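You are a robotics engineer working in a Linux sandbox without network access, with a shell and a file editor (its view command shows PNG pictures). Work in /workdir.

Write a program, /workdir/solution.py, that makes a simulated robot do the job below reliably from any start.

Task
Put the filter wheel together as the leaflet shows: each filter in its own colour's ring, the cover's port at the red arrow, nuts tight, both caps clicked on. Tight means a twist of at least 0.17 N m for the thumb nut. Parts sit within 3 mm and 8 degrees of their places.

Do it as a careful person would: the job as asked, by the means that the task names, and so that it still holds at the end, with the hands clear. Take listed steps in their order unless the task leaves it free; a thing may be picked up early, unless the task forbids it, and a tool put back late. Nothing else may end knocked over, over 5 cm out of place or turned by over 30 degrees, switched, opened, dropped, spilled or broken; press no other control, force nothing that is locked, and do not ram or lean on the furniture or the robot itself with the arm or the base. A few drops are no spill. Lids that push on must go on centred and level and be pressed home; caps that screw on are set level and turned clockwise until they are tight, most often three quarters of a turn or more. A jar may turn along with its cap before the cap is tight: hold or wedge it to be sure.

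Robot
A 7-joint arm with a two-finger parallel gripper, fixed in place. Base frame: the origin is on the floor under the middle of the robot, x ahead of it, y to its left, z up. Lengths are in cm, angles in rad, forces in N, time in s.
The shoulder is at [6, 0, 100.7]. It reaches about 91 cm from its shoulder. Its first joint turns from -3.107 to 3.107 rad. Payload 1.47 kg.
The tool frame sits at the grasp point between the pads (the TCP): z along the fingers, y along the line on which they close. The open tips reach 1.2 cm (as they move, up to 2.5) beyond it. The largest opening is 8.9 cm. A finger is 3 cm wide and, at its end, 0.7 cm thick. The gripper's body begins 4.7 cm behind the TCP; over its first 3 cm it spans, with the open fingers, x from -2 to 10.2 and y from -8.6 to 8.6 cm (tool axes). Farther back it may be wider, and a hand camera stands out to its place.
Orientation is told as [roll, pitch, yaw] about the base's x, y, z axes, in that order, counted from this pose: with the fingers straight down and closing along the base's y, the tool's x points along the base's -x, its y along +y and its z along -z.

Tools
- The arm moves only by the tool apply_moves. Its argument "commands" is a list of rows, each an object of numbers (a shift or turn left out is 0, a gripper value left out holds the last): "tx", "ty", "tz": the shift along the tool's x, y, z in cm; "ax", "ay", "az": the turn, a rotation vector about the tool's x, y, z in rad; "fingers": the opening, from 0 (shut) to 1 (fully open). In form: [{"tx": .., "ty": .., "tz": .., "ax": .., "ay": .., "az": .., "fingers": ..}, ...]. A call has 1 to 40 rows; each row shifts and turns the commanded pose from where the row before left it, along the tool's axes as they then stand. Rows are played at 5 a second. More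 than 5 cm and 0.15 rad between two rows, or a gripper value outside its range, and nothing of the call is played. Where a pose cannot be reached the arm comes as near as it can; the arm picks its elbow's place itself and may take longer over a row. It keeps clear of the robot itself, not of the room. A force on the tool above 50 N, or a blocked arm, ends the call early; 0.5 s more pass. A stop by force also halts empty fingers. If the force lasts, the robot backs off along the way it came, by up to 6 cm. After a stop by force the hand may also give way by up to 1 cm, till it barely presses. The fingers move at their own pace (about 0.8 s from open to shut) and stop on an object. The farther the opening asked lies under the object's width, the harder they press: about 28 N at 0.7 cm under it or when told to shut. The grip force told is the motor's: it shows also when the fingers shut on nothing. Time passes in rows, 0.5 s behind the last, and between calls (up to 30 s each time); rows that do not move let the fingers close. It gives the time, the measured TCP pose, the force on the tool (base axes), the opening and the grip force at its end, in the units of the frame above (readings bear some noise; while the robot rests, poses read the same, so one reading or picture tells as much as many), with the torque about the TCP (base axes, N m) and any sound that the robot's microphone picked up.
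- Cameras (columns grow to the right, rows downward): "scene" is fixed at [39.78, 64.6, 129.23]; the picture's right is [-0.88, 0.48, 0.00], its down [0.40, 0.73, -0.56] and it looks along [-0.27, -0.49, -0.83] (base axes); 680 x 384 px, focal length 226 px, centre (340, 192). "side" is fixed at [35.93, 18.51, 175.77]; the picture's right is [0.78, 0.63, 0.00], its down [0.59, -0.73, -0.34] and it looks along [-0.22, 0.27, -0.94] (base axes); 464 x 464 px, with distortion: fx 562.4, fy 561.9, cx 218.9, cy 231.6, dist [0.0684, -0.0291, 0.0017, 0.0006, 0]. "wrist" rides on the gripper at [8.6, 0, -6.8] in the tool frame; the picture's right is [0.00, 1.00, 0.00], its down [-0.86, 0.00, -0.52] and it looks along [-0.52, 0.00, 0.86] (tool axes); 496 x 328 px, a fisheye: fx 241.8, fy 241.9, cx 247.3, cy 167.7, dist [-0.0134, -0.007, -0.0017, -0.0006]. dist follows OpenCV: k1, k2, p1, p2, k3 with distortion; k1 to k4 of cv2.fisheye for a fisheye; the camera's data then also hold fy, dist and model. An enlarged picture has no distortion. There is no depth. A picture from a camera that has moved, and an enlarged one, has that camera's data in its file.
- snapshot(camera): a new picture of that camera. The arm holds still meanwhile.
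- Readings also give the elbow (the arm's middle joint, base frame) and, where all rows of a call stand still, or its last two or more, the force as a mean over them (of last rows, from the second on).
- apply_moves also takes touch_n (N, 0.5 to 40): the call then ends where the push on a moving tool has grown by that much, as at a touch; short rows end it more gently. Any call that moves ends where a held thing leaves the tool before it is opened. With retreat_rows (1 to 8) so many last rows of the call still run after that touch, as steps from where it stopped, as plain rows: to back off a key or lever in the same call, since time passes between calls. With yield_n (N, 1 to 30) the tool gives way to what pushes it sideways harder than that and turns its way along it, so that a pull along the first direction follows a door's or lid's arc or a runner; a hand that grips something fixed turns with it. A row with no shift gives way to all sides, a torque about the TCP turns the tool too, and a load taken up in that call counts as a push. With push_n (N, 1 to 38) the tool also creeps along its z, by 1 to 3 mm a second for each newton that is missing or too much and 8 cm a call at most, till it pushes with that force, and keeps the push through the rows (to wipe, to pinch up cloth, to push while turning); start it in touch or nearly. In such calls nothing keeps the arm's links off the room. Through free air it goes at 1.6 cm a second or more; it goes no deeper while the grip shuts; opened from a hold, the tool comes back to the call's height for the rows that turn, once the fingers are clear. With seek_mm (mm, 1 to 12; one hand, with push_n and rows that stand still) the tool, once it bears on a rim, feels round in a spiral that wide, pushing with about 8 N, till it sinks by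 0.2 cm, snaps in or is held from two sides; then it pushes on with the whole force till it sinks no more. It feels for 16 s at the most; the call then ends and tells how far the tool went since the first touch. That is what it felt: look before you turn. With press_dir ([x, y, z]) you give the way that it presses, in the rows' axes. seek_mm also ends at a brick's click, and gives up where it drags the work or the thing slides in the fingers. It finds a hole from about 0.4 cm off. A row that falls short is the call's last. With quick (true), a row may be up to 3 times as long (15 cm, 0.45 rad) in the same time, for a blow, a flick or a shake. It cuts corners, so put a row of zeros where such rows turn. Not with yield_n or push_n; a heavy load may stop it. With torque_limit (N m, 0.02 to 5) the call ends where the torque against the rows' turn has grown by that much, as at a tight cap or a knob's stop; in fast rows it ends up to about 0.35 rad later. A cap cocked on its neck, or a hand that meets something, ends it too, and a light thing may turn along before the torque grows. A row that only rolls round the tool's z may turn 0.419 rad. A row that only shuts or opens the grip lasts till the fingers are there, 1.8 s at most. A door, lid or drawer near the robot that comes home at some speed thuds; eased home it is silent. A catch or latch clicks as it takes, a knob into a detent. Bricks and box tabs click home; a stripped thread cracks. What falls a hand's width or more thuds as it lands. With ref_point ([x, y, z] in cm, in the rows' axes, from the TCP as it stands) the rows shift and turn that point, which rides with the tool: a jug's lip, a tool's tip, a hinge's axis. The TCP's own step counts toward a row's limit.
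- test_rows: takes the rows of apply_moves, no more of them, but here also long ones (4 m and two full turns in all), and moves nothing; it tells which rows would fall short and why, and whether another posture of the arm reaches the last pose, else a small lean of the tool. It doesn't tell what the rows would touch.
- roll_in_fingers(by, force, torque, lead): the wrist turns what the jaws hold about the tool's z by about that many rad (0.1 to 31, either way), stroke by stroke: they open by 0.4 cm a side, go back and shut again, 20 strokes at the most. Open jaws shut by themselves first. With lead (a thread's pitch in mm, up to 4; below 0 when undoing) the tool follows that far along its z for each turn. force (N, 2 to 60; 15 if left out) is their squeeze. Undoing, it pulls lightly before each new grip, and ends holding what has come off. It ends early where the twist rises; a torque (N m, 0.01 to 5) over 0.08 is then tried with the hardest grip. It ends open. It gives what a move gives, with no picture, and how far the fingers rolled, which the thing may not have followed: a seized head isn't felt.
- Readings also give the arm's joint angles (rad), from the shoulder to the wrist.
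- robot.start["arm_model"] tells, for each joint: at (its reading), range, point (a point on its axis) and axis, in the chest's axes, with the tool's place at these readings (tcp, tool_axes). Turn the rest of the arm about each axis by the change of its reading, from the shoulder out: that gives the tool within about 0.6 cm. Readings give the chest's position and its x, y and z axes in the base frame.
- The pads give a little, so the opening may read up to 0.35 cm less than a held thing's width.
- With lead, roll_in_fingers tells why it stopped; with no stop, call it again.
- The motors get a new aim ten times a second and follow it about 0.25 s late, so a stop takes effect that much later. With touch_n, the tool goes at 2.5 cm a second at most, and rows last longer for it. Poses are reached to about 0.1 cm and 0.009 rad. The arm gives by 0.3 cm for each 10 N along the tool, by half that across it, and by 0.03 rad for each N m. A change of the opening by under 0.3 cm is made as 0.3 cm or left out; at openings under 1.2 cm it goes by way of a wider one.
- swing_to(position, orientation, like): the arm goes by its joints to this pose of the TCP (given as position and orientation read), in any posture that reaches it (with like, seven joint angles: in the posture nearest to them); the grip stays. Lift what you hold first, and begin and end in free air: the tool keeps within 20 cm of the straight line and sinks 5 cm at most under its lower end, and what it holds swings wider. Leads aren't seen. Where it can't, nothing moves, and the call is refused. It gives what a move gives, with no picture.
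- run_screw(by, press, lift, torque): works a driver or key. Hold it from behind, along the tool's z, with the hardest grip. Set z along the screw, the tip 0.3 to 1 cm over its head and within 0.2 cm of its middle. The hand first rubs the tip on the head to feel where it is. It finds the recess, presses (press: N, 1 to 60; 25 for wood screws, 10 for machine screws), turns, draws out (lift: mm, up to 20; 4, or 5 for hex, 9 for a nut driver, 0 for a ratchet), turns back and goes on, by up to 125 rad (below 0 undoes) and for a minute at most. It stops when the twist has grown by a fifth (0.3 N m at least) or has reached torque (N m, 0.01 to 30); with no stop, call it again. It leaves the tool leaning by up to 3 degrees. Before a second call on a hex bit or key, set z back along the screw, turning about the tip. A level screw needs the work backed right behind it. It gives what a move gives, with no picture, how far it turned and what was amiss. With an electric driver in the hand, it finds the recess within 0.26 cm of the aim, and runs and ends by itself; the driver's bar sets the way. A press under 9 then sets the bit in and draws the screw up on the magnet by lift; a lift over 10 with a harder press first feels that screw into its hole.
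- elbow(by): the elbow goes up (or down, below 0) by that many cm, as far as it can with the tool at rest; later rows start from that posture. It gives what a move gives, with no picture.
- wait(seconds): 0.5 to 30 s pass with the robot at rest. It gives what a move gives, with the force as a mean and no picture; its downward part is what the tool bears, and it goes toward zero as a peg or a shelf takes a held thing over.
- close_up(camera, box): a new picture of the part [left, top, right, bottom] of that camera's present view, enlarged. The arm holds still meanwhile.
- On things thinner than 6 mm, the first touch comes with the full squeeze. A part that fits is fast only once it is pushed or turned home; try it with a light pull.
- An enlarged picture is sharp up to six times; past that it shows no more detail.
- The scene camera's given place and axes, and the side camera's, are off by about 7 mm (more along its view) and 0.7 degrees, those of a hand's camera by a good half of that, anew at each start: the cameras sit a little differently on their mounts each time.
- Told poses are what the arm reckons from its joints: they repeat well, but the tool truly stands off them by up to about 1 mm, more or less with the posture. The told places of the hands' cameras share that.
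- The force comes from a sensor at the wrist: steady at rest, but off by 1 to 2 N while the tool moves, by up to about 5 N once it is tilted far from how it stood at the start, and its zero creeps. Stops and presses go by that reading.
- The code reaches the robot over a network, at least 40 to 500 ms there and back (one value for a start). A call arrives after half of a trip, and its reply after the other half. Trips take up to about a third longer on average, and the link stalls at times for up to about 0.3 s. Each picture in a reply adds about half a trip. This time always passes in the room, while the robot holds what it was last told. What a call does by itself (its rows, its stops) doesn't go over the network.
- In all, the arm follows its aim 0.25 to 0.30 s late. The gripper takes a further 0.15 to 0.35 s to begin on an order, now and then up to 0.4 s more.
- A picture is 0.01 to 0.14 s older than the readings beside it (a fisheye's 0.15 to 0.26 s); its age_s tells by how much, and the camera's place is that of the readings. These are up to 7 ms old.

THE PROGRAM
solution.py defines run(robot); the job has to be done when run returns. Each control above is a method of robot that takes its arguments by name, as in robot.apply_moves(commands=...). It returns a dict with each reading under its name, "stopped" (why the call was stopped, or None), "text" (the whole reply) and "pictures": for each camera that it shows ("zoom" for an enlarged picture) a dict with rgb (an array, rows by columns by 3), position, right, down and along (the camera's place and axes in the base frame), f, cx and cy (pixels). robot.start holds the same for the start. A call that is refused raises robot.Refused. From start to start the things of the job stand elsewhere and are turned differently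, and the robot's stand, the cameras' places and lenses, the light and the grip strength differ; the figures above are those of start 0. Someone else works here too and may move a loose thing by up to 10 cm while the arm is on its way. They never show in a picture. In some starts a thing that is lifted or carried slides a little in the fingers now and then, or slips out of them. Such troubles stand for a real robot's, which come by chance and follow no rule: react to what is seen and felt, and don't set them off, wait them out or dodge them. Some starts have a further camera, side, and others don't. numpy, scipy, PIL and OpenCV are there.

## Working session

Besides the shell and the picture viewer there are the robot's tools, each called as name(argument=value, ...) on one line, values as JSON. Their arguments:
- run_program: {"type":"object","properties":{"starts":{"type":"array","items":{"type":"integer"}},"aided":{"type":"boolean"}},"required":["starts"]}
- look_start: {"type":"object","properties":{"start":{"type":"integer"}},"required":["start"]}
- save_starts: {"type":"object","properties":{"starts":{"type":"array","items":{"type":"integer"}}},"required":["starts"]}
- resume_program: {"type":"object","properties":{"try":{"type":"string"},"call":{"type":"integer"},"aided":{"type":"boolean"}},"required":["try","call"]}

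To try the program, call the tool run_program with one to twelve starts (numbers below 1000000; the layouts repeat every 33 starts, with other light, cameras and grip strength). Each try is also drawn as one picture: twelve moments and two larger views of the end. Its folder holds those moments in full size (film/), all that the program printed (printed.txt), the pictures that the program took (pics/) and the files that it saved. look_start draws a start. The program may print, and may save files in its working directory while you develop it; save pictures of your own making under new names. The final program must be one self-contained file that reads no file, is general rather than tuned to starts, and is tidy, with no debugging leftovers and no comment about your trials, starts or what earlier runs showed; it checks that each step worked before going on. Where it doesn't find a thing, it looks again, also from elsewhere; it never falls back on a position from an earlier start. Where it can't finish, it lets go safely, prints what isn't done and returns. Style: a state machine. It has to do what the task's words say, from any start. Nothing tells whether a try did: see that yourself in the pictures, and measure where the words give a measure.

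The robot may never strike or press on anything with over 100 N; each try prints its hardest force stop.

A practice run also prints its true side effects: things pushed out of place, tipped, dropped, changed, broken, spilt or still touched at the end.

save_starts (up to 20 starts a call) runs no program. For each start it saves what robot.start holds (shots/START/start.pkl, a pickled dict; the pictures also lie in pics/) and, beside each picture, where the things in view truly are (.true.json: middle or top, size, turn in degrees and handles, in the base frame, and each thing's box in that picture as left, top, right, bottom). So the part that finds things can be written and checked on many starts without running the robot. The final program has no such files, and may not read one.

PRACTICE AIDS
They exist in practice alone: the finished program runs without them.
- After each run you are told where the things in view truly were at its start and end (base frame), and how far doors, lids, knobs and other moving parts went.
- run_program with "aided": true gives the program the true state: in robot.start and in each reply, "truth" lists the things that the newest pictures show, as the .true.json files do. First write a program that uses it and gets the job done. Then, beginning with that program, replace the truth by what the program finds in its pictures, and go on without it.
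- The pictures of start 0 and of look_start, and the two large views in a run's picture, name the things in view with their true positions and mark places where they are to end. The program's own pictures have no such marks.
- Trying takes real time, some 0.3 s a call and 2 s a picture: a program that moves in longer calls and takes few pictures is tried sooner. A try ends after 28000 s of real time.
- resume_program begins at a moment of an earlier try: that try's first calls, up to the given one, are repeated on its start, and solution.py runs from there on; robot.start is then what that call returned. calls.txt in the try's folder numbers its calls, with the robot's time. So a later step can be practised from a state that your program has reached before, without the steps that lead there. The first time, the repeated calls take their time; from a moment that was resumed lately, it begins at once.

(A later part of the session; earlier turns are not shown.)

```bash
            seat = upright(seat.p, (hand_down(seat.p, self.place_yaw) @ self.hold).yaw)
        return seat.raised(lift) @ self.hold.inv

    def lift_of_part(self):
        """How far the held part is above its final place."""
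        return self.seat.inv((self.arm.tool @ self.hold).p)[2]

    def measure_hold(self, view):
        """Finds how the part sits in the fingers, where it may have slid or turned."""
        kind, tool, free = self.kind, view.tool, not self.kind.is_round
        result = fit([view], kind.shape, tool @ self.hold, (0.03, 0.02, 0.08, 0.004, 0.004, 0.01 * free), (0.12, 0.08, 0.05), frame=tool.R)
        if result.support < 0.85:
            middle = Pose(self.hold(kind.grip))
            slides = itertools.product((-0.6, -0.3, 0, 0.3, 0.6), (-0.6, -0.3, 0, 0.3, 0.6, 0.9), (-0.1, 0, 0.1) if free else (0,))
            starts = [tool @ middle @ Pose((x, 0, z), turn(yaw * UP)) @ middle.inv @ self.hold for x, z, yaw in slides]
            slid = best_fit([view], kind.shape, starts, (0.3, 0.03 + 0.4 * free, 0.3, 0.004 + 0.02 * free, 0.05, 0.05 * free),
                            reaches=(0.25, 0.15, 0.08, 0.05), frame=tool.R)
            result = slid if slid.support > result.support + 0.08 else result
        if result.support < 0.55:
            raise Trouble("it cannot be seen how the part sits in the fingers")
        self.hold = tool.inv @ result.pose

    def measure_seat(self, view):
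        """Corrects the place of the assembly by what shows of it round the seat."""
        bench, base = self.bench, self.bench.the(BASE)
        view = view.behind([(self.kind.shape, view.tool @ self.hold)])
        mark = bench.the(COVER) if self.kind is NUT else bench.the(DISC) if self.kind is COVER else self.step.host
        slack = (0.2, 0.2, 0.02, 0, 0, 0.03 if mark.kind is DISC else 0.002)
        result = self.scout.fit_part(view, mark, [mark.pose], slack, reaches=(0.25, 0.15, 0.08, 0.05))
        if result.count > 30 and result.support < 0.5:
            self.base_in_doubt = True
            raise Trouble("the seat is not where it was")
        if result.count > 30:
            bench.shift_assembly(result.pose.p - mark.pose.p)
            mark.pose = Pose(mark.pose.p, result.pose.R)
        if self.kind is NUT:
            starts = [base.pose.shifted([x, y, 0]) for x in (-0.1, 0, 0.1) for y in (-0.1, 0, 0.1)]
            stud = best_fit([view], stud_shape(self.step.seat.p[0]), starts, (0.05, 0.05, 0.01, 0, 0, 0), reaches=(0.1, 0.07, 0.05), prior=base.pose)
            if stud.count > 28 and stud.support > 0.6:
                bench.shift_assembly(stud.pose.p - base.pose.p)

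    def align(self):
        """Looks at the part and its seat together, and again from nearer, bringing the one straight above the other."""
        for lift, within in ((self.step.mouth + 1.2, 0.16), (self.step.mouth + 0.25, 0.04)):
            around = self.seat(self.kind.outline * [1.2, 1.2, 0] + 1.5 * unit(self.kind.outline * [1, 1, 0]))
            view = self.camera.close(np.r_[(self.arm.tool @ self.hold)(self.kind.outline), around])
            self.measure_hold(view)
            self.measure_seat(view)
            goal = self.seating(lift)
            try:
                self.arm.go(goal.at_height(max(goal.p[2], self.arm.aim.p[2])), goal, within=within, touch_n=self.TOUCH, step=0.5)
            finally:
                self.check_hold()
        return State.INSERT

    def insert(self):
        arm, step, rest = self.arm, self.step, self.step.rest
        if self.kind is FILTER:
            rest = max(rest, step.mouth - (self.hold.p[2] - tip_depth(arm.opening)))  # the fingertips meet the disc
            if rest > step.mouth - 0.15:
                raise Trouble("the filter sits too high in the fingers")
        deep_enough = rest + min(0.22, 0.6 * (step.mouth - rest))
        arm.move(self.seating(rest - 0.35), touch_n=self.TOUCH + 3 * (not self.kind.is_round), step=0.15)
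        if self.holding() and self.lift_of_part() > deep_enough and (self.misses or self.kind is NUT):
            arm.note(self.robot.apply_moves(commands=[{"tz": 0.0}] * 5, push_n=8, seek_mm=3))
        self.check_hold()
        if self.lift_of_part() > deep_enough + 0.05 * self.misses:
            return self.try_again("the part does not go in")
        if self.kind in (NUT, SHAFT_CAP, DUST_CAP):
            return State.START_NUT if self.kind is NUT else State.PRESS
        self.let_go(self.seat)
        return State.CHECK

    def try_again(self, reason):
        self.misses += 1
        self.arm.move(self.arm.aim.raised(max(0.0, self.step.mouth + 2.5 - self.lift_of_part())), step=0.5, still=3)
        self.check_hold()
        if self.misses > 2:
            raise Trouble(reason)
        return State.ALIGN

    def press(self):
        """Pushes a cap home while holding it, and listens for its click."""
        self.arm.move(self.arm.aim.raised(-1.0), touch_n=15, step=0.12)
        clicked = any(sound in str(self.arm.reading.get("heard")) for sound in ("snap", "click"))
        self.let_go(self.seat)
        return State.CHECK if clicked else State.TAMP

    def tamp(self):
        """Presses a part home from above, with the shut fingertips."""
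        arm = self.arm
        top = hand_down(self.seat.p + (self.kind.height + tip_depth(0.0)) * UP, hand_yaw(arm.aim))
        arm.go(arm.aim.at_height(top.p[2] + 2.0), top.raised(2.0), step=1.0)
        arm.set_fingers(0.0)
        arm.move(top.raised(-1.3), touch_n=8 if self.kind is FILTER else 28, step=0.15)
        arm.go(top.raised(1.0), step=1.0)
        arm.set_fingers(self.kind.width + 0.7)
        self.tamped = True
        return State.CHECK

    def start_nut(self):
        """Turns the nut onto its stud without letting go, and makes sure by a light pull that it has caught."""
        arm, ease = self.arm, -0.06 * UP
        for _ in range(3):
            start = arm.aim.shifted(ease)
            axis = Pose((start @ self.hold).p)
            arm.move(*(axis @ upright(-angle / (2 * np.pi) * self.NUT_PITCH * UP, -angle) @ axis.inv @ start
                       for angle in np.arange(0, 1.41, 0.139)), still=3)
            ease = arm.force * [1, 1, 0] * self.GIVE
        arm.move(arm.aim.shifted(ease))
        if arm.move(arm.aim.raised(0.4), touch_n=4, step=0.08):
            return self.try_again("the nut does not catch its thread")
        self.check_hold()
        self.let_go(self.seat.raised(self.step.rest))
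        return State.TIGHTEN

    def tighten(self):
        """Rolls the nut down until the twist rises twice running."""
        arm, twists, stops = self.arm, list(self.NUT_TWISTS), 0
        for _ in range(10):
            arm.go(arm.aim)
            pose = self.find_on_seat(0.02)
            lift = self.seat.inv(pose.p)[2]
            if stops == 2:
                if lift > 0.3:
                    raise Trouble("the nut jams on its way down")
                return State.FINISH_STEP
            arm.go(self.gripping(upright(pose.p), hand_yaw(arm.aim)), within=0.06)
            by = np.clip(2 * np.pi * lift / self.NUT_PITCH + 5, 7, 31)
            arm.note(self.robot.roll_in_fingers(by=float(by), force=15, torque=twists[0], lead=10 * self.NUT_PITCH))
            stops = stops + 1 if "twist" in str(arm.reading["stopped"]) else 0
            if not stops and lift < 0.14 and len(twists) > 1:
                twists.pop(0)
        raise Trouble("the nut does not get tight")

    def find_on_seat(self, lean):
        """Looks for the part on or above its seat, and gives its pose."""
        seat, kind, mouth = self.seat, self.kind, self.step.mouth
        view = self.camera.close(np.r_[seat(kind.outline), seat.raised(mouth)(kind.outline)])
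        starts = [seat.raised(lift) for lift in np.arange(0, mouth + 0.1, 0.25)]
        slack = (0.06, 0.06, 0.3, lean, lean, 0 if kind.is_round else 0.05)
        result = self.scout.fit_part(view, self.part, starts, slack, reaches=(0.2, 0.12, 0.08, 0.05))
        self.part.pose, self.part.there = (result.pose, True) if result.support > 0.6 else (seat, False)
        if not self.part.there:
            raise Trouble("the part is not on its seat")
        return result.pose

    def check(self):
        """Lifts the hand off the part and sees whether that sits in its place."""
        self.arm.go(self.arm.aim.at_height(self.gripping(self.seat, 0.0).p[2] + 3.0), step=1.0)
        off = self.seat.inv @ self.find_on_seat(0.04)
        may_tamp = self.kind.is_round and not self.tamped
        if may_tamp and (off.p[2] > 0.18 or off.tilt > 0.06):
            return State.TAMP
        if np.linalg.norm(off.p[:2]) > 0.25 or off.p[2] > 0.3 or off.tilt > 0.1 or (not self.kind.is_round and abs(off.yaw) > 0.08):
            raise Trouble("the part does not sit right")
        return State.FINISH_STEP

    def finish_step(self):
        self.part.pose = upright(self.part.pose.p, self.part.pose.yaw).at_height(self.seat.p[2])
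        self.part.mounted, self.troubles = True, 0
        self.steps.pop(0)
        return State.APPROACH if self.steps else State.RETIRE

    # ---- troubles and the end

    def clear_hand(self):
        """Puts back what the hand holds, and lifts it above all the parts."""
        if self.hold is not None and self.holding():
            self.set_down(self.scout.route)
        self.hold = None
        if self.steps and self.arm.asked_opening < self.kind.width:
            self.arm.set_fingers(self.kind.width + 1.2)
        if self.bench.height is not None:
            self.arm.go(self.arm.aim.at_height(max(self.arm.aim.p[2], self.scout.cruise_height())), step=2.0)

    def recover(self):
        self.clear_hand()
        if self.steps is None:
            return State.SURVEY
        if self.base_in_doubt:
            self.visit(self.bench.the(BASE), 19.0)
            self.base_in_doubt = False
        return State.APPROACH

    def search(self):
        part = self.part
        if not self.scout.seek_near(part.pose.p) and not part.there:
            raise Trouble("the part is not to be found")
        if part.kind is DISC:
            self.visit(part, 0.0)
            part.pose = self.turn_to_pin_hole([self.camera.close(part.pose(DISC.outline))], part.pose)
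        return State.APPROACH

    def retire(self):
        self.clear_hand()
        self.arm.go(Pose(self.arm.within(self.arm.aim.p, 60.0), self.arm.aim.R).raised(6.0))
        return State.DONE


def run(robot):
    Job(robot).run()
EOF
python3 - <<'EOF'
def sub(p,a,b):
    s=open(p).read(); assert a in s,(p,a[:60]); open(p,'w').write(s.replace(a,b,1))
sub('/workdir/src/20_parts.py',"RING_ANGLES = (np.arange(6) + 0.5) * np.pi / 3  # counted from the disc's pin hole","SIXTHS = np.arange(6) * np.pi / 3\nRING_ANGLES = SIXTHS + np.pi / 6  # counted from the disc's pin hole")
sub('/workdir/w/tail.py',"if who not in('<listcomp>',): say","if who=='<dictcomp>': who='identify'\n            if who not in('<listcomp>','calibrate_on_part') and not(who=='identify' and r.support<.62): say")
EOF
rm -rf .git; sh w/dev.sh; python3 -m pyflakes main.py 2>/dev/null
```

```text
(no output)
```

```bash
cd /workdir; ls; wc -l src/*; cat w/dev.sh
```

```text
__pycache__
main.py
pics
runs
shots
solution.py
src
start0
w
  218 src/10_geometry.py
  142 src/20_parts.py
  284 src/30_vision.py
  183 src/40_arm.py
  273 src/50_bench.py
  524 src/60_job.py
 1624 total
#!/bin/sh
# usage: w/dev.sh ["('018_start0',123)"]
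cd /workdir; cat src/*.py > main.py; { cat main.py w/tail.py; echo "RESUME=${1:-None}"; } > solution.py; cp solution.py w/devmain.py; python3 -c "import solution"
```

```bash
cd /workdir; cat src/10* src/20* src/30*
```

```text
import copy
import enum
import itertools

import cv2
import numpy as np
from scipy.optimize import linear_sum_assignment
from scipy.spatial.transform import Rotation

UP = np.array([0.0, 0.0, 1.0])
FINGERS_DOWN = np.diag([-1.0, 1.0, -1.0])


# ------------------------------------------------------------------ geometry

def turn(vector):
    return cv2.Rodrigues(np.asarray(vector, float))[0]


def turn_of(matrix):
    return Rotation.from_matrix(matrix).as_rotvec()


def unit(v):
    return v / np.maximum(np.linalg.norm(v, axis=-1, keepdims=True), 1e-12)


def wrap(angle):
    return (angle + np.pi) % (2 * np.pi) - np.pi


def heading(angle):
    return np.stack([np.cos(angle), np.sin(angle), np.zeros_like(angle, float)], -1)


class Pose:
    """A place p and a turn R; `a @ b` chains poses and `a(points)` carries points out of a's frame."""

    def __init__(self, p=(0, 0, 0), R=None):
        self.p = np.array(p, float)
        self.R = np.eye(3) if R is None else np.array(R, float)

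    def __call__(self, points):
        return np.asarray(points, float) @ self.R.T + self.p

    def __matmul__(self, other):
        return Pose(self(other.p), self.R @ other.R)

    @property
    def inv(self):
        return Pose(-self.p @ self.R, self.R.T)

    @property
    def yaw(self):
        return np.arctan2(self.R[1, 0], self.R[0, 0])

    @property
    def tilt(self):
        return np.arccos(np.clip(self.R[2, 2], -1, 1))

    def shifted(self, by):
        return Pose(self.p + by, self.R)

    def raised(self, by):
        return self.shifted(by * UP)

    def at_height(self, z):
        return self.raised(z - self.p[2])


def upright(p, yaw=0.0):
    return Pose(p, turn(yaw * UP))


def hand_down(p, yaw):
    """The tool at p with its fingers straight down; the camera then stands out towards yaw + pi."""
    return Pose(p, turn(yaw * UP) @ FINGERS_DOWN)


def hand_yaw(tool):
    return np.arctan2(-tool.R[0, 1], tool.R[1, 1])


class Cylinder:
    """An upright solid in a part's frame."""

    def __init__(self, radius, low, high, x=0.0, y=0.0):
        self.radius, self.low, self.high, self.xy = radius, low, high, np.array([x, y])

    def distance(self, points):
        side = np.linalg.norm(points[..., :2] - self.xy, axis=-1) - self.radius
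        ends = np.maximum(self.low - points[..., 2], points[..., 2] - self.high)
        return np.where(np.minimum(side, ends) > 0, np.hypot(side, ends), np.maximum(side, ends))

    def hides(self, points, eye, margin):
        ray, start = eye - points, points[:, :2] - self.xy
        a, b = (np.array([[self.low - margin], [self.high + margin]]) - points[:, 2]) / (ray[:, 2] + 1e-9)
        first, last = np.clip(np.minimum(a, b), 0, 1), np.clip(np.maximum(a, b), 0, 1)
        nearest = np.clip(-(start * ray[:, :2]).sum(1) / ((ray[:, :2] ** 2).sum(1) + 1e-9), first, last)
        return (last > first) & (np.linalg.norm(start + nearest[:, None] * ray[:, :2], axis=1) < self.radius + margin)

    def outline(self):
        ring = self.radius * heading(np.linspace(0, 2 * np.pi, 24, endpoint=False))
        return np.concatenate([ring + [*self.xy, z] for z in (self.low, self.high)])


class Box:
    """A solid with its faces square to its frame's axes."""

    def __init__(self, corner, opposite):
        self.low, self.high = np.minimum(corner, opposite), np.maximum(corner, opposite)

    def distance(self, points):
        out = np.maximum(self.low - points, points - self.high)
        return np.linalg.norm(np.maximum(out, 0), axis=-1) + np.minimum(out.max(-1), 0)

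    def hides(self, points, eye, margin):
        ray = eye - points + 1e-9
        a, b = (self.low - margin - points) / ray, (self.high + margin - points) / ray
        return np.maximum(np.minimum(a, b).max(1), 0) < np.minimum(np.maximum(a, b).min(1), 1)

    def outline(self):
        steps = [np.linspace(a, b, n) for a, b, n in zip(self.low, self.high, (5, 5, 3))]
        return np.array(list(itertools.product(*steps)))


class Placed:
    """A solid at a pose."""

    def __init__(self, solid, pose):
        self.solid, self.pose = solid, pose

    def distance(self, points):
        return self.solid.distance(self.pose.inv(points))

    def hides(self, points, eye, margin):
        return self.solid.hides(self.pose.inv(points), self.pose.inv(eye), margin)

    def outline(self):
        return self.pose(self.solid.outline())


class Shape:
    """A part as the edges that a camera sees of it, and as solids that hide things or stand in the way.

    An edge point is a row of four vectors: its place, its tangent, the step to the other edge of its chamfer
    (the light decides which of the two shows), and for the foot of a wall the direction from which it is seen.
    """

    def __init__(self, *solids):
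        self.solids, self.walls, self.rows = list(solids), [], np.zeros((0, 4, 3))

    @staticmethod
    def _rows(points, tangents, chamfer=0.0, outward=0.0):
        return np.stack(np.broadcast_arrays(points, tangents, chamfer, outward), 1)

    def rim(self, radius, z, x=0.0, y=0.0, foot=False, count=None, chamfer=(0.0, 0.0)):
        """A level circle; its chamfer goes so far outwards and upwards."""
        count = count or int(np.clip(36 * radius, 16, 120))
        out = heading((np.arange(count) + 0.3) * 2 * np.pi / count)
        rows = self._rows(radius * out + [x, y, z], np.cross(UP, out), chamfer[0] * out + chamfer[1] * UP, out * foot)
        self.rows = np.concatenate([self.rows, rows])
        return self

    def line(self, a, b, count=20):
        a, b = np.array(a, float), np.array(b, float)
        points = a + np.linspace(0, 1, count + 2)[1:-1, None] * (b - a)
        self.rows = np.concatenate([self.rows, self._rows(points, unit(b - a))])
        return self

    def wall(self, radius, low, high, x=0.0, y=0.0, count=8):
        """The two outlines of an upright cylinder."""
        self.walls.append((radius, np.linspace(low, high, count + 2)[1:-1], np.array([x, y, 0.0])))
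        return self

    def __add__(self, other):
        both = Shape(*self.solids, *other.solids)
        both.walls, both.rows = self.walls + other.walls, np.concatenate([self.rows, other.rows])
        return both

    def at(self, pose):
        """The shape moved to an upright pose."""
        moved = Shape(*(Placed(solid, pose) for solid in self.solids))
        moved.walls = [(radius, heights, pose(foot)) for radius, heights, foot in self.walls]
        moved.rows = self.rows @ pose.R.T + np.outer((1, 0, 0, 0), pose.p)
        return moved

    @property
    def points(self):
        return self.rows[:, 0]

    def edges(self, eye):
        """The rows of the edge points seen from `eye` (in the part's frame)."""
        outward = self.rows[:, 3]
        rows = [self.rows[~outward.any(1) | ((unit(eye - self.points) * outward).sum(1) > 0.08)]]
        for radius, heights, foot in self.walls:
            to_eye = eye - foot
            away = np.hypot(*to_eye[:2])
            if away > radius + 0.2 * abs(to_eye[2]):
                for side in (-1, 1):
                    angle = np.arctan2(to_eye[1], to_eye[0]) + side * np.arccos(radius / away)
                    rows.append(self._rows(foot + radius * heading(angle) + heights[:, None] * UP, UP))
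        rows = np.concatenate(rows)
        return rows[~self.hides(rows[:, 0], eye, -0.03)]

    def hides(self, points, eye, margin):
        hidden = np.zeros(len(points), bool)
        for solid in self.solids:
            hidden |= solid.hides(points, eye, margin)
        return hidden

    def distance(self, points):
        return np.min([solid.distance(points) for solid in self.solids], axis=0)

    def outline(self):
        return np.concatenate([solid.outline() for solid in self.solids])


class Tent:
    """The standing leaflet: two leaves that lean together over its x axis."""

    HALF_WIDTH, HALF_DEPTH, HEIGHT = 21.0, 9.65, 26.5

    def distance(self, points):
        slope = unit(np.array([self.HEIGHT, self.HALF_DEPTH]))
        leaf = (np.abs(points[..., 1]) - self.HALF_DEPTH) * slope[0] + points[..., 2] * slope[1]
        leaf, end = np.maximum(leaf, points[..., 2] - self.HEIGHT), np.abs(points[..., 0]) - self.HALF_WIDTH
        return np.where(np.minimum(leaf, end) > 0, np.hypot(leaf, end), np.maximum(leaf, end))

    def hides(self, points, eye, margin):
        return (self.distance(points + np.linspace(0, 1, 12)[:, None, None] * (eye - points)) < margin).any(0)


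# --------------------------------------------------------------------- parts
# Every part's frame has its origin in the middle of the face that it rests on.

BASE_TOP, PLATE_TOP, SHAFT_TOP, POST_TOP, STUD_TOP = 4.0, 4.4, 7.3, 7.9, 9.3
POST_X, PIN_RADIUS, RING_RADIUS = 8.5, 2.1, 4.5
DISC_TOP, HUB_TOP, POCKET_FLOOR = 0.74, 1.96, 0.22
COVER_TOP, PORT_TOP = 4.4, 6.2
PORT = np.array([0.0, -RING_RADIUS, 0.0])
SIXTHS = np.arange(6) * np.pi / 3
RING_ANGLES = SIXTHS + np.pi / 6  # counted from the disc's pin hole


def stud_shape(x):
    return (Shape(Cylinder(0.3, POST_TOP, STUD_TOP - 0.1, x)).rim(0.2, STUD_TOP, x)
            .wall(0.3, STUD_TOP - 0.85, STUD_TOP - 0.1, x))


def shaft_shape():
    return (Shape(Cylinder(0.5, PLATE_TOP, SHAFT_TOP - 0.15)).rim(0.36, SHAFT_TOP, count=24)
            .rim(0.5, SHAFT_TOP - 0.14, count=24).wall(0.5, SHAFT_TOP - 0.85, SHAFT_TOP - 0.15))


def base_shape():
    shape = Shape(Box((-10, -8, 0), (10, 8, BASE_TOP - 0.25)))
    corners = [(10, 8), (-10, 8), (-10, -8), (10, -8)]
    for a, b in zip(corners, corners[1:] + corners[:1]):
        shape.line((*a, BASE_TOP - 0.2), (*b, BASE_TOP - 0.2), 30)
    shape.rim(2.48, PLATE_TOP, count=60).rim(1.5, BASE_TOP + 0.1, *PORT[:2])
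    for x in (-POST_X, POST_X):
        post = Shape(Cylinder(0.7, BASE_TOP, POST_TOP, x)).rim(0.7, POST_TOP, x).wall(0.7, BASE_TOP, POST_TOP, x)
        shape = shape + post + stud_shape(x)
    return shape + shaft_shape().wall(0.5, PLATE_TOP, SHAFT_TOP - 0.9)


def disc_shape():
    shape = Shape(Cylinder(6.6, 0, DISC_TOP), Cylinder(1.2, DISC_TOP, HUB_TOP))
    for x, y, _ in RING_RADIUS * heading(RING_ANGLES):
        shape.rim(1.96, DISC_TOP, x, y, count=40).rim(1.495, DISC_TOP, x, y, count=32)
    shape.rim(0.487, DISC_TOP, PIN_RADIUS).rim(0.28, DISC_TOP, PIN_RADIUS)
    return shape.rim(1.2, HUB_TOP).rim(0.535, HUB_TOP).rim(6.6, DISC_TOP, count=60)


def port_shape():
    x, y, top = *PORT[:2], PORT_TOP - 0.06
    shape = Shape(Cylinder(1.8, COVER_TOP, top, x, y)).rim(1.795, top, x, y, chamfer=(-0.06, 0.06))
    shape.rim(1.25, top, x, y, count=24, chamfer=(0.06, 0.06))
    return shape.rim(1.8, COVER_TOP + 0.02, x, y, foot=True).wall(1.8, COVER_TOP, top, x, y)


def cover_shape():
    shape = Shape(Cylinder(7.25, 0, COVER_TOP), Box((-9.7, -1.17, COVER_TOP - 0.4), (9.7, 1.17, COVER_TOP)))
    for side in (-1, 1):
        shape.rim(0.385, COVER_TOP, side * POST_X, count=24)
        ear = [(side * x, y, COVER_TOP) for x, y in ((7.3, -1.17), (9.7, -1.17), (9.7, 1.17), (7.3, 1.17))]
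        for a, b in zip(ear, ear[1:]):
            shape.line(a, b, 8)
    return shape.rim(7.245, COVER_TOP) + port_shape()


def round_shape(radius, foot, top, chamfer, bore=None):
    shape = Shape(Cylinder(radius, foot, top - chamfer)).rim(radius, foot, foot=True, count=48).wall(radius, foot, top)
    shape.rim(radius, top - chamfer, count=48, chamfer=(-chamfer, chamfer))
    return shape.rim(bore, top - chamfer, count=40, chamfer=(chamfer, chamfer)) if bore else shape


def leaflet_shape():
    shape, (x, y, z) = Shape(Tent()), (Tent.HALF_WIDTH, Tent.HALF_DEPTH, Tent.HEIGHT)
    return shape.line((-x, -y, 0), (x, -y, 0), 40).line((-x, -y, 0), (-x, 0, z)).line((x, -y, 0), (x, 0, z))


def tip_depth(opening):
    """How far the fingertips reach beyond the TCP; the fingers ride on a 5.5 cm parallelogram."""
    return np.sqrt(5.5 ** 2 - (opening / 2 - 0.894) ** 2) - 3.004


def finger_edges(opening):
    """The fingers' outlines as the hand's camera sees them, in the tool's frame."""
    half, tip, shape = opening / 2, tip_depth(opening), Shape()
    for side in (-1, 1):
        pad = [(x, side * half, tip - z) for x, z in ((1.1, 0.244), (-1.1, 0.244), (-1.4, 0.5), (-1.4, 3.0))]
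        shape.line(pad[0], pad[1], 16).line(pad[2], pad[3], 16)
        shape.line((1.405, side * (half + 0.25), tip - 0.1), (1.405, side * (half + 0.6), tip - 0.1), 8)
        shoulder = [(1.156, side * (half + y), tip - z) for y, z in ((0.85, 1.544), (1.15, 1.544), (1.244, 1.7), (1.244, 2.7))]
        shape.line(shoulder[0], shoulder[1], 8).line(shoulder[2], shoulder[3], 10)
    return shape


def hand_shape(opening):
    """The fingers as solids, in the tool's frame."""
    half, tip, solids = opening / 2, tip_depth(opening), []
    for side in (-1, 1):
        solids += [Box((-1.5, side * half, tip - 1.7), (1.5, side * (half + 0.7), tip)),
                   Box((-1.5, side * half, tip - 3.8), (1.5, side * (half + 1.3), tip - 1.6)),
                   Box((-1.9, side * half, -8), (1.9, side * (half + 3.2), tip - 3.7))]
    return Shape(*solids)


def hand_outline(opening):
    reach = max(6.0, opening / 2 + 4.2)
    body = [Box((-2, -reach, -10), (2, reach, -4.7)), Box((-4, -6, -19), (4, 6, -7.7)),
            Box((4, -2.5, -11), (11, 2.5, -4.7)), Cylinder(5.0, -30, -19)]
    return Shape(*hand_shape(opening).solids, *body).outline()


class Kind:
    """A sort of part: its shape, and the upright cylinder (width, middle) that the fingers take, down to `tips`."""

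    def __init__(self, name, shape, width=0.0, tips=0.0, middle=(0, 0, 0), is_round=False):
        self.name, self.shape, self.width, self.is_round = name, shape, width, is_round
        self.grip = np.array(middle) + tips * UP
        self.outline = shape.outline()
        self.radius = np.linalg.norm(self.outline[:, :2], axis=1).max()
        self.height = self.outline[:, 2].max()


BASE = Kind("base", base_shape())
DISC = Kind("filter disc", disc_shape(), 2.4, DISC_TOP + 0.15)
COVER = Kind("cover", cover_shape(), 3.6, COVER_TOP + 0.2, PORT)
FILTER = Kind("filter", round_shape(1.398, 0, 1.4, 0.05, 1.15), 2.8, 0.45, is_round=True)
SHAFT_CAP = Kind("shaft cap", round_shape(1.0, 0, 1.2, 0.1), 2.0, 0.2, is_round=True)
NUT = Kind("thumb nut", round_shape(1.179, 0.4, 1.4, 0, 0.33), 2.4, 0.25, is_round=True)
DUST_CAP = Kind("dust cap", round_shape(2.118, 0, 1.2, 0.1), 4.24, 0.2, is_round=True)
LEAFLET = leaflet_shape()
KIT = {BASE: 1, DISC: 1, COVER: 1, FILTER: 6, SHAFT_CAP: 1, NUT: 2, DUST_CAP: 1}
SMALL = [kind for kind in KIT if kind.is_round]


# -------------------------------------------------------------------- vision

SHARED_ERROR = 0.25  # neighbouring edge points err alike, so each counts only this much
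EDGE_BIAS = 0.008  # cm; light and blur make a part look so much larger or smaller, and so nearer or farther


def camera_pose(picture):
    u, _, vt = np.linalg.svd(np.array([picture["right"], picture["down"], picture["along"]], float).T)
    return Pose(picture["position"], u @ vt)
< truncated lines 370-376 >
...ff_axis, rays[..., 2])
        spread = angle * np.polyval([*lens["dist"][::-1], 1], np.minimum(angle, 1.5) ** 2) / off_axis
    else:
        spread = 1 / np.maximum(rays[..., 2], 1e-3)
    return rays[..., :2] * spread[..., None] * [lens["f"], lens.get("fy", lens["f"])] + [lens["cx"], lens["cy"]]


def to_rays(lens, pixels):
    flat = (pixels - [lens["cx"], lens["cy"]]) / [lens["f"], lens.get("fy", lens["f"])]
    if lens.get("model") != "fisheye":
        return unit(np.c_[flat, np.ones(len(flat))])
    angle = bent = np.linalg.norm(flat, axis=1)
    for _ in range(4):
        angle = bent / np.polyval([*lens["dist"][::-1], 1], angle ** 2)
    return np.c_[unit(flat) * np.sin(angle)[:, None], np.cos(angle)]


class View:
    """A picture of the hand's camera, the tool's pose at that moment, and what is known to block the sight."""

    def __init__(self, picture, tool, mount, blockers):
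        self.lens, self.tool, self.mount, self.blockers = picture, tool, mount, blockers
        self.image = cv2.GaussianBlur(picture["rgb"].astype(np.float32), (0, 0), 1.0)
        self.size = np.array(self.image.shape[1::-1])

    @property
    def camera(self):
        return self.tool @ self.mount

    def behind(self, blockers):
        """The same view, with more things in the way."""
        view = copy.copy(self)
        view.blockers = self.blockers + list(blockers)
        return view

    def pixels(self, points):
        return to_pixels(self.lens, self.camera.inv(points))

    def sees(self, points):
        pixels = self.pixels(points)
        seen = ((pixels > 3) & (pixels < self.size - 4)).all(1) & (unit(self.camera.inv(points))[:, 2] > 0.55)
        for shape, pose in self.blockers:
            seen &= ~shape.hides(pose.inv(points), pose.inv(self.camera.p), 0.05)
        return seen

    def sample(self, pixels):
        grid = pixels.astype(np.float32)
        return cv2.remap(self.image, grid[..., 0], grid[..., 1], cv2.INTER_CUBIC, borderMode=cv2.BORDER_REPLICATE)

    def colours(self, points):
        """The colours of those points that are in sight."""
        points = points[self.sees(points)]
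        return self.sample(self.pixels(points[None]))[0] if len(points) else np.zeros((0, 3))

    def match(self, shape, pose, reach):
        """Seeks the shape's edges within `reach` cm of where `pose` puts them.

        Gives the points that were matched (part's frame), for each the normal of the plane through the camera
        and the edge found (camera's frame), their weights, and how many points were in sight.
        """
        rows = shape.edges(pose.inv(self.camera.p))
        own, tangents, chamfers, _ = rows[self.sees(pose(rows[:, 0]))].transpose(1, 0, 2)
        if len(own) < 3:
            return np.zeros((0, 3)), np.zeros((0, 3)), np.zeros(0), 0
        pixels = self.pixels(pose(own))
        along = unit(self.pixels(pose(own + 0.01 * tangents)) - pixels)
        across = along[:, ::-1] * [-1, 1]
        grain = np.median(np.linalg.norm(pose(own) - self.camera.p, axis=1)) / self.lens["f"]
        span = int(np.clip(reach / grain, 3, 40))
        steps = np.arange(-span - 1.5, span + 1.6, 0.5)
        lines = pixels[:, None] + steps[:, None] * across[:, None]
        profile = sum(self.sample(lines + side * along[:, None]) for side in (-2, 0, 2)) / 3
        slope = np.linalg.norm(profile[:, 4:] - profile[:, :-4], axis=2) / 2
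        before, here, after, steps = slope[:, :-2], slope[:, 1:-1], slope[:, 2:], steps[3:-3]
        merit = np.sqrt(here) * np.exp(-0.5 * (steps / (0.8 * span)) ** 2) * ((here >= before) & (here > after))
        best = np.arange(len(own)), merit.argmax(1)
        shift = 0.25 * (before[best] - after[best]) / np.minimum(before[best] - 2 * here[best] + after[best], -1e-6)
        found = pixels + (steps[best[1]] + np.clip(shift, -0.5, 0.5))[:, None] * across
        normals = unit(np.cross(to_rays(self.lens, found), to_rays(self.lens, found + along)))
        off = [np.abs(self.misses(points, normals, pose)[0]) for points in (own, own + chamfers)]
        own = own + chamfers * (off[1] < off[0])[:, None]
        good = (merit[best] > 0) & (here[best] > 1.2)
        weights = here[best] ** 2 / (here[best] ** 2 + 6) / np.hypot(0.008, 0.3 * grain) ** 2
        return own[good], normals[good], weights[good], len(own)

    def misses(self, own, normals, pose):
        """How far each matched point lies off its edge (cm), and the direction in which that is measured."""
        normals = normals @ self.camera.R.T
        return ((pose(own) - self.camera.p) * normals).sum(1), normals

    def plan(self, centre, span, grain):
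        """The picture laid onto the level plane through `centre`, `span` cm each way, and where that is in sight."""
        steps = np.arange(-round(span / grain), round(span / grain) + 1) * grain
        points = centre + np.stack([*np.meshgrid(steps, steps), np.zeros((len(steps),) * 2)], -1)
        shrink = grain * self.lens["f"] / np.linalg.norm(centre - self.camera.p)
        image = cv2.GaussianBlur(self.image, (0, 0), 0.5 * shrink) if shrink > 2 else self.image
        pixels = self.pixels(points).astype(np.float32)
        flat = cv2.remap(image, pixels[..., 0], pixels[..., 1], cv2.INTER_LINEAR, borderMode=cv2.BORDER_REPLICATE)
        coarse = points[::2, ::2]
        seen = self.sees(coarse.reshape(-1, 3)).reshape(coarse.shape[:2]).repeat(2, 0).repeat(2, 1)
        return flat, seen[:len(steps), :len(steps)]

    def edge_plan(self, centre, span, grain):
        """The plan's edge directions as two maps: the cosine and the sine of the doubled angle."""
        flat, seen = self.plan(centre, span, grain)
        dx, dy = (cv2.Sobel(flat, cv2.CV_32F, *order, scale=1 / 8) for order in ((1, 0), (0, 1)))
        xx, yy, xy = (dx * dx).sum(2), (dy * dy).sum(2), (dx * dy).sum(2)
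        gain = seen / (xx + yy + (0.04 * flat.mean(2) + 1) ** 2)
        return np.dstack([(yy - xx) * gain, -2 * xy * gain]).astype(np.float32)


class Fit:
    """A fitted pose, the share of the shape's edges that the pictures bear out, and how many were in sight."""

    def __init__(self, pose, support, count):
        self.pose, self.support, self.count = pose, support, count


def fit(views, shape, pose, slack, reaches=(0.3, 0.2, 0.12, 0.07, 0.05), prior=None, frame=np.eye(3)):
    """Moves a shape onto the edges in the views.

    `slack` tells how far it may stray from `prior` (or the first pose): three shifts and three turns in `frame`.
    """
    prior = prior or pose
    axes = np.kron(np.eye(2), frame)
    stiffness = axes @ np.diag(1 / np.square(np.maximum(slack, 1e-5))) @ axes.T
    for reach in reaches:
        matches = [(view, *view.match(shape, pose, reach)) for view in views]
        for _ in range(4):
            normal = stiffness.copy()
            push = stiffness @ np.r_[prior.p - pose.p, turn_of(prior.R @ pose.R.T)]
            for view, own, normals, weights, _ in matches:
                miss, direction = view.misses(own, normals, pose)
                weights = SHARED_ERROR * weights / (1 + miss ** 2 / ((0.25 * reach) ** 2 + 1 / weights))
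                slopes = np.c_[direction, np.cross(own @ pose.R.T, direction)]
                weighted = slopes.T * weights
                if len(own) > 1:
                    swell = (direction * ((own - own.mean(0)) @ pose.R.T)).sum(1) * EDGE_BIAS / np.linalg.norm(own.std(0))
                    weighted -= np.outer(weighted @ swell, weights * swell) / (1 + weights @ swell ** 2)
                normal += weighted @ slopes
                push -= weighted @ miss
            step = np.linalg.solve(normal, push)
            pose = Pose(pose.p + step[:3], turn(step[3:]) @ pose.R)
    borne_out = count = 0
    for view in views:
        own, normals, _, seen = view.match(shape, pose, 0.15)
        grain = np.linalg.norm(pose.p - view.camera.p) / view.lens["f"]
        borne_out += np.sum(np.abs(view.misses(own, normals, pose)[0]) < max(0.035, 0.9 * grain))
        count += seen
    return Fit(pose, borne_out / max(count, 20), count)


def best_fit(views, shape, starts, slack, **options):
    return max((fit(views, shape, start, slack, **options) for start in starts), key=lambda result: result.support)


def peaks(scores, centre, grain, most):
    """The best places in a stack of score maps around `centre`, as (score, place, index of the map)."""
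    best, which = np.max(scores, 0), np.argmax(scores, 0)
    found = []
    for _ in range(most):
        row, column = np.unravel_index(best.argmax(), best.shape)
        offset = np.array([column - best.shape[1] // 2, row - best.shape[0] // 2, 0]) * grain
        found.append((float(best[row, column]), centre + offset, which[row, column]))
        cv2.circle(best, (int(column), int(row)), int(1.8 / grain), -9.0, -1)
    return found


def locate(view, shapes, centre, span, grain, most=1):
    """Searches `span` cm around `centre` for the level edges of any of the shapes; gives peaks."""
    edges = [shape.rows[~shape.rows[:, 3].any(1), :2] for shape in shapes]
    half = int(max(np.abs(rows[:, 0, :2]).max() for rows in edges) / grain) + 2
    heights = np.concatenate(edges)[:, 0, 2]
    bands = [np.round(rows[:, 0, 2] - heights.min()) for rows in edges]
    plans = {band: view.edge_plan(centre + heights[np.concatenate(bands) == band].mean() * UP, span + half * grain, grain)
             for band in np.unique(np.concatenate(bands))}
    scores = []
    for rows, levels in zip(edges, bands):
        column, row = (np.round(rows[:, 0, :2] / grain).astype(int) + half).T
        angles = 2 * np.arctan2(rows[:, 1, 1], rows[:, 1, 0])
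        scores.append(0)
        for band in np.unique(levels):
            stencil = np.zeros((2 * half + 1, 2 * half + 1, 2), np.float32)
            np.add.at(stencil, (row, column), heading(angles)[:, :2] * (levels == band)[:, None] / len(rows))
            scores[-1] += cv2.matchTemplate(plans[band], stencil, cv2.TM_CCORR)
    return peaks(scores, centre, grain, most)


def tint(colours):
    """Colours without their brightness: the direction tells the hue and the length the saturation."""
    red, green, blue = np.moveaxis(np.asarray(colours, float), -1, 0)
    return np.stack([red - (green + blue) / 2, 0.87 * (green - blue)], -1) / (np.max(colours, -1)[..., None] + 8)


def own_tint(colours):
    """The tint of a painted face, taken from the spots that glare has washed out least."""
    tints = tint(colours)
    strength = np.linalg.norm(tints, axis=1)
    return np.median(tints[strength >= np.median(strength)], axis=0)


def locate_leaflet(views, centre, bench_tint, paper_tint):
    """Seeks the leaflet's foot: bare bench before it and beside its ends, paper behind it. Gives (score, pose)."""
    grain, half, span = 0.5, 54, 55
    bare = []
    for view in views:
        flat, seen = view.plan(centre, span + half * grain, grain)
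        to_paper, to_bench = (np.linalg.norm(tint(flat) - other, axis=2) for other in (paper_tint, bench_tint))
        bare.append(np.where(seen, np.clip(2 * (to_paper - to_bench) / np.linalg.norm(paper_tint - bench_tint), -1, 1), -9))
    bare = np.max(bare, 0)
    bare = np.where(bare < -1, 0, bare).astype(np.float32)
    steps = np.arange(-half, half + 1) * grain
    cells, yaws, scores = np.stack([*np.meshgrid(steps, steps), np.zeros((len(steps),) * 2)], -1), np.radians(np.arange(0, 360, 2)), []
    for yaw in yaws:
        x, y, _ = np.moveaxis(upright((0, 0, 0), -yaw)(cells), -1, 0)
        beyond = np.abs(x) - Tent.HALF_WIDTH
        zones = (beyond < 0) & (y < 0) & (y > -3), (beyond < 0) & (y > 0) & (y < 3), (beyond > 0) & (beyond < 3) & (np.abs(y - 1) < 1)
        stencil = sum(sign * zone / zone.sum() for sign, zone in zip((1, -1, 0.6), zones))
        scores.append(cv2.matchTemplate(bare, stencil.astype(np.float32), cv2.TM_CCORR))
    score, place, index = peaks(scores, centre, grain, 1)[0]
    return score, upright(place, yaws[index]) @ Pose((0, Tent.HALF_DEPTH, 0))


def calibrate_on_fingers(view, opening):
    """Shifts the camera's mount (in place) so that the fingers stand where the view shows them."""
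    view.blockers, mount = [], view.mount
    starts = [view.tool @ Pose(mount.R @ shift) for shift in itertools.product((-0.5, 0, 0.5), (-0.5, 0, 0.5), (-1, 0, 1))]
    best = best_fit([view], finger_edges(opening), starts, (0.8, 0.8, 0.8, 0, 0, 0), reaches=(0.4, 0.25, 0.12, 0.05), prior=view.tool)
    if best.support > 0.7:
        mount.p = mount.p - view.tool.inv(best.pose.p)
    return best.support > 0.7


def calibrate_on_part(views, shape, pose):
    """Corrects the camera's mount (in place) from views of one resting part; gives the part's fit.

    The wrist turns between the views, which shows its axis. The fingertips' height is kept as it was found before.
    """
    mount = views[0].mount
    first, tips = Pose(mount.p, mount.R), 1.5 * UP
    fits = [fit([view], shape, pose, (1, 1, 1, 0.02, 0.02, 0.1), (0.5, 0.35, 0.2, 0.1)) for view in views]
    views, poses = ([item for item, result in zip(items, fits) if result.support > 0.6]
                    for items in (views, [result.pose for result in fits]))
    slack = np.r_[50, 50, 50, 0.004, 0.004, 5, 0.05, 0.05, 0.002, [0.01] * 3]
    arm_error = np.diag(1 / np.square([0.01] * 3 + [0.0004] * 3))
    for reach in (0.1, 0.07, 0.05):
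        matches = [view.match(shape, start, reach) for view, start in zip(views, poses)]
        for _ in range(4):
            change = mount @ first.inv
            normal = np.diag(1 / slack ** 2)
            push = normal @ np.r_[0, 0, 0, np.cross(pose.R[:, 2], UP), tips - change(tips), -turn_of(change.R)]
            for view, start, (own, normals, weights, _) in zip(views, poses, matches):
                weights = weights / (1 + view.misses(own, normals, start)[0] ** 2 * weights) * SHARED_ERROR
                miss, direction = view.misses(own, normals, pose)
                camera = np.c_[direction @ view.tool.R, np.cross(pose(own) - view.tool(tips), direction) @ view.tool.R]
                slopes = np.c_[direction, np.cross(own @ pose.R.T, direction), -camera]
                weighted = camera.T * weights
                shared = np.diag(weights) - weighted.T @ np.linalg.solve(weighted @ camera + arm_error, weighted)
                normal += slopes.T @ shared @ slopes
                push -= slopes.T @ shared @ miss
            step = np.linalg.solve(normal, push)
            pose = Pose(pose.p + step[:3], turn(step[3:6]) @ pose.R)
            before = [view.camera for view in views]
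            mount.p, mount.R = tips + step[6:9] + turn(step[9:]) @ (mount.p - tips), turn(step[9:]) @ mount.R
            poses = [view.camera @ old.inv @ start for view, old, start in zip(views, before, poses)]
        poses = [fit([view], shape, start, (1, 1, 1, 0.05, 0.05, 0.05), (reach,)).pose for view, start in zip(views, poses)]
    return fit(views, shape, pose, (1, 1, 1, 0.004, 0.004, 0.1), (0.07,))
```

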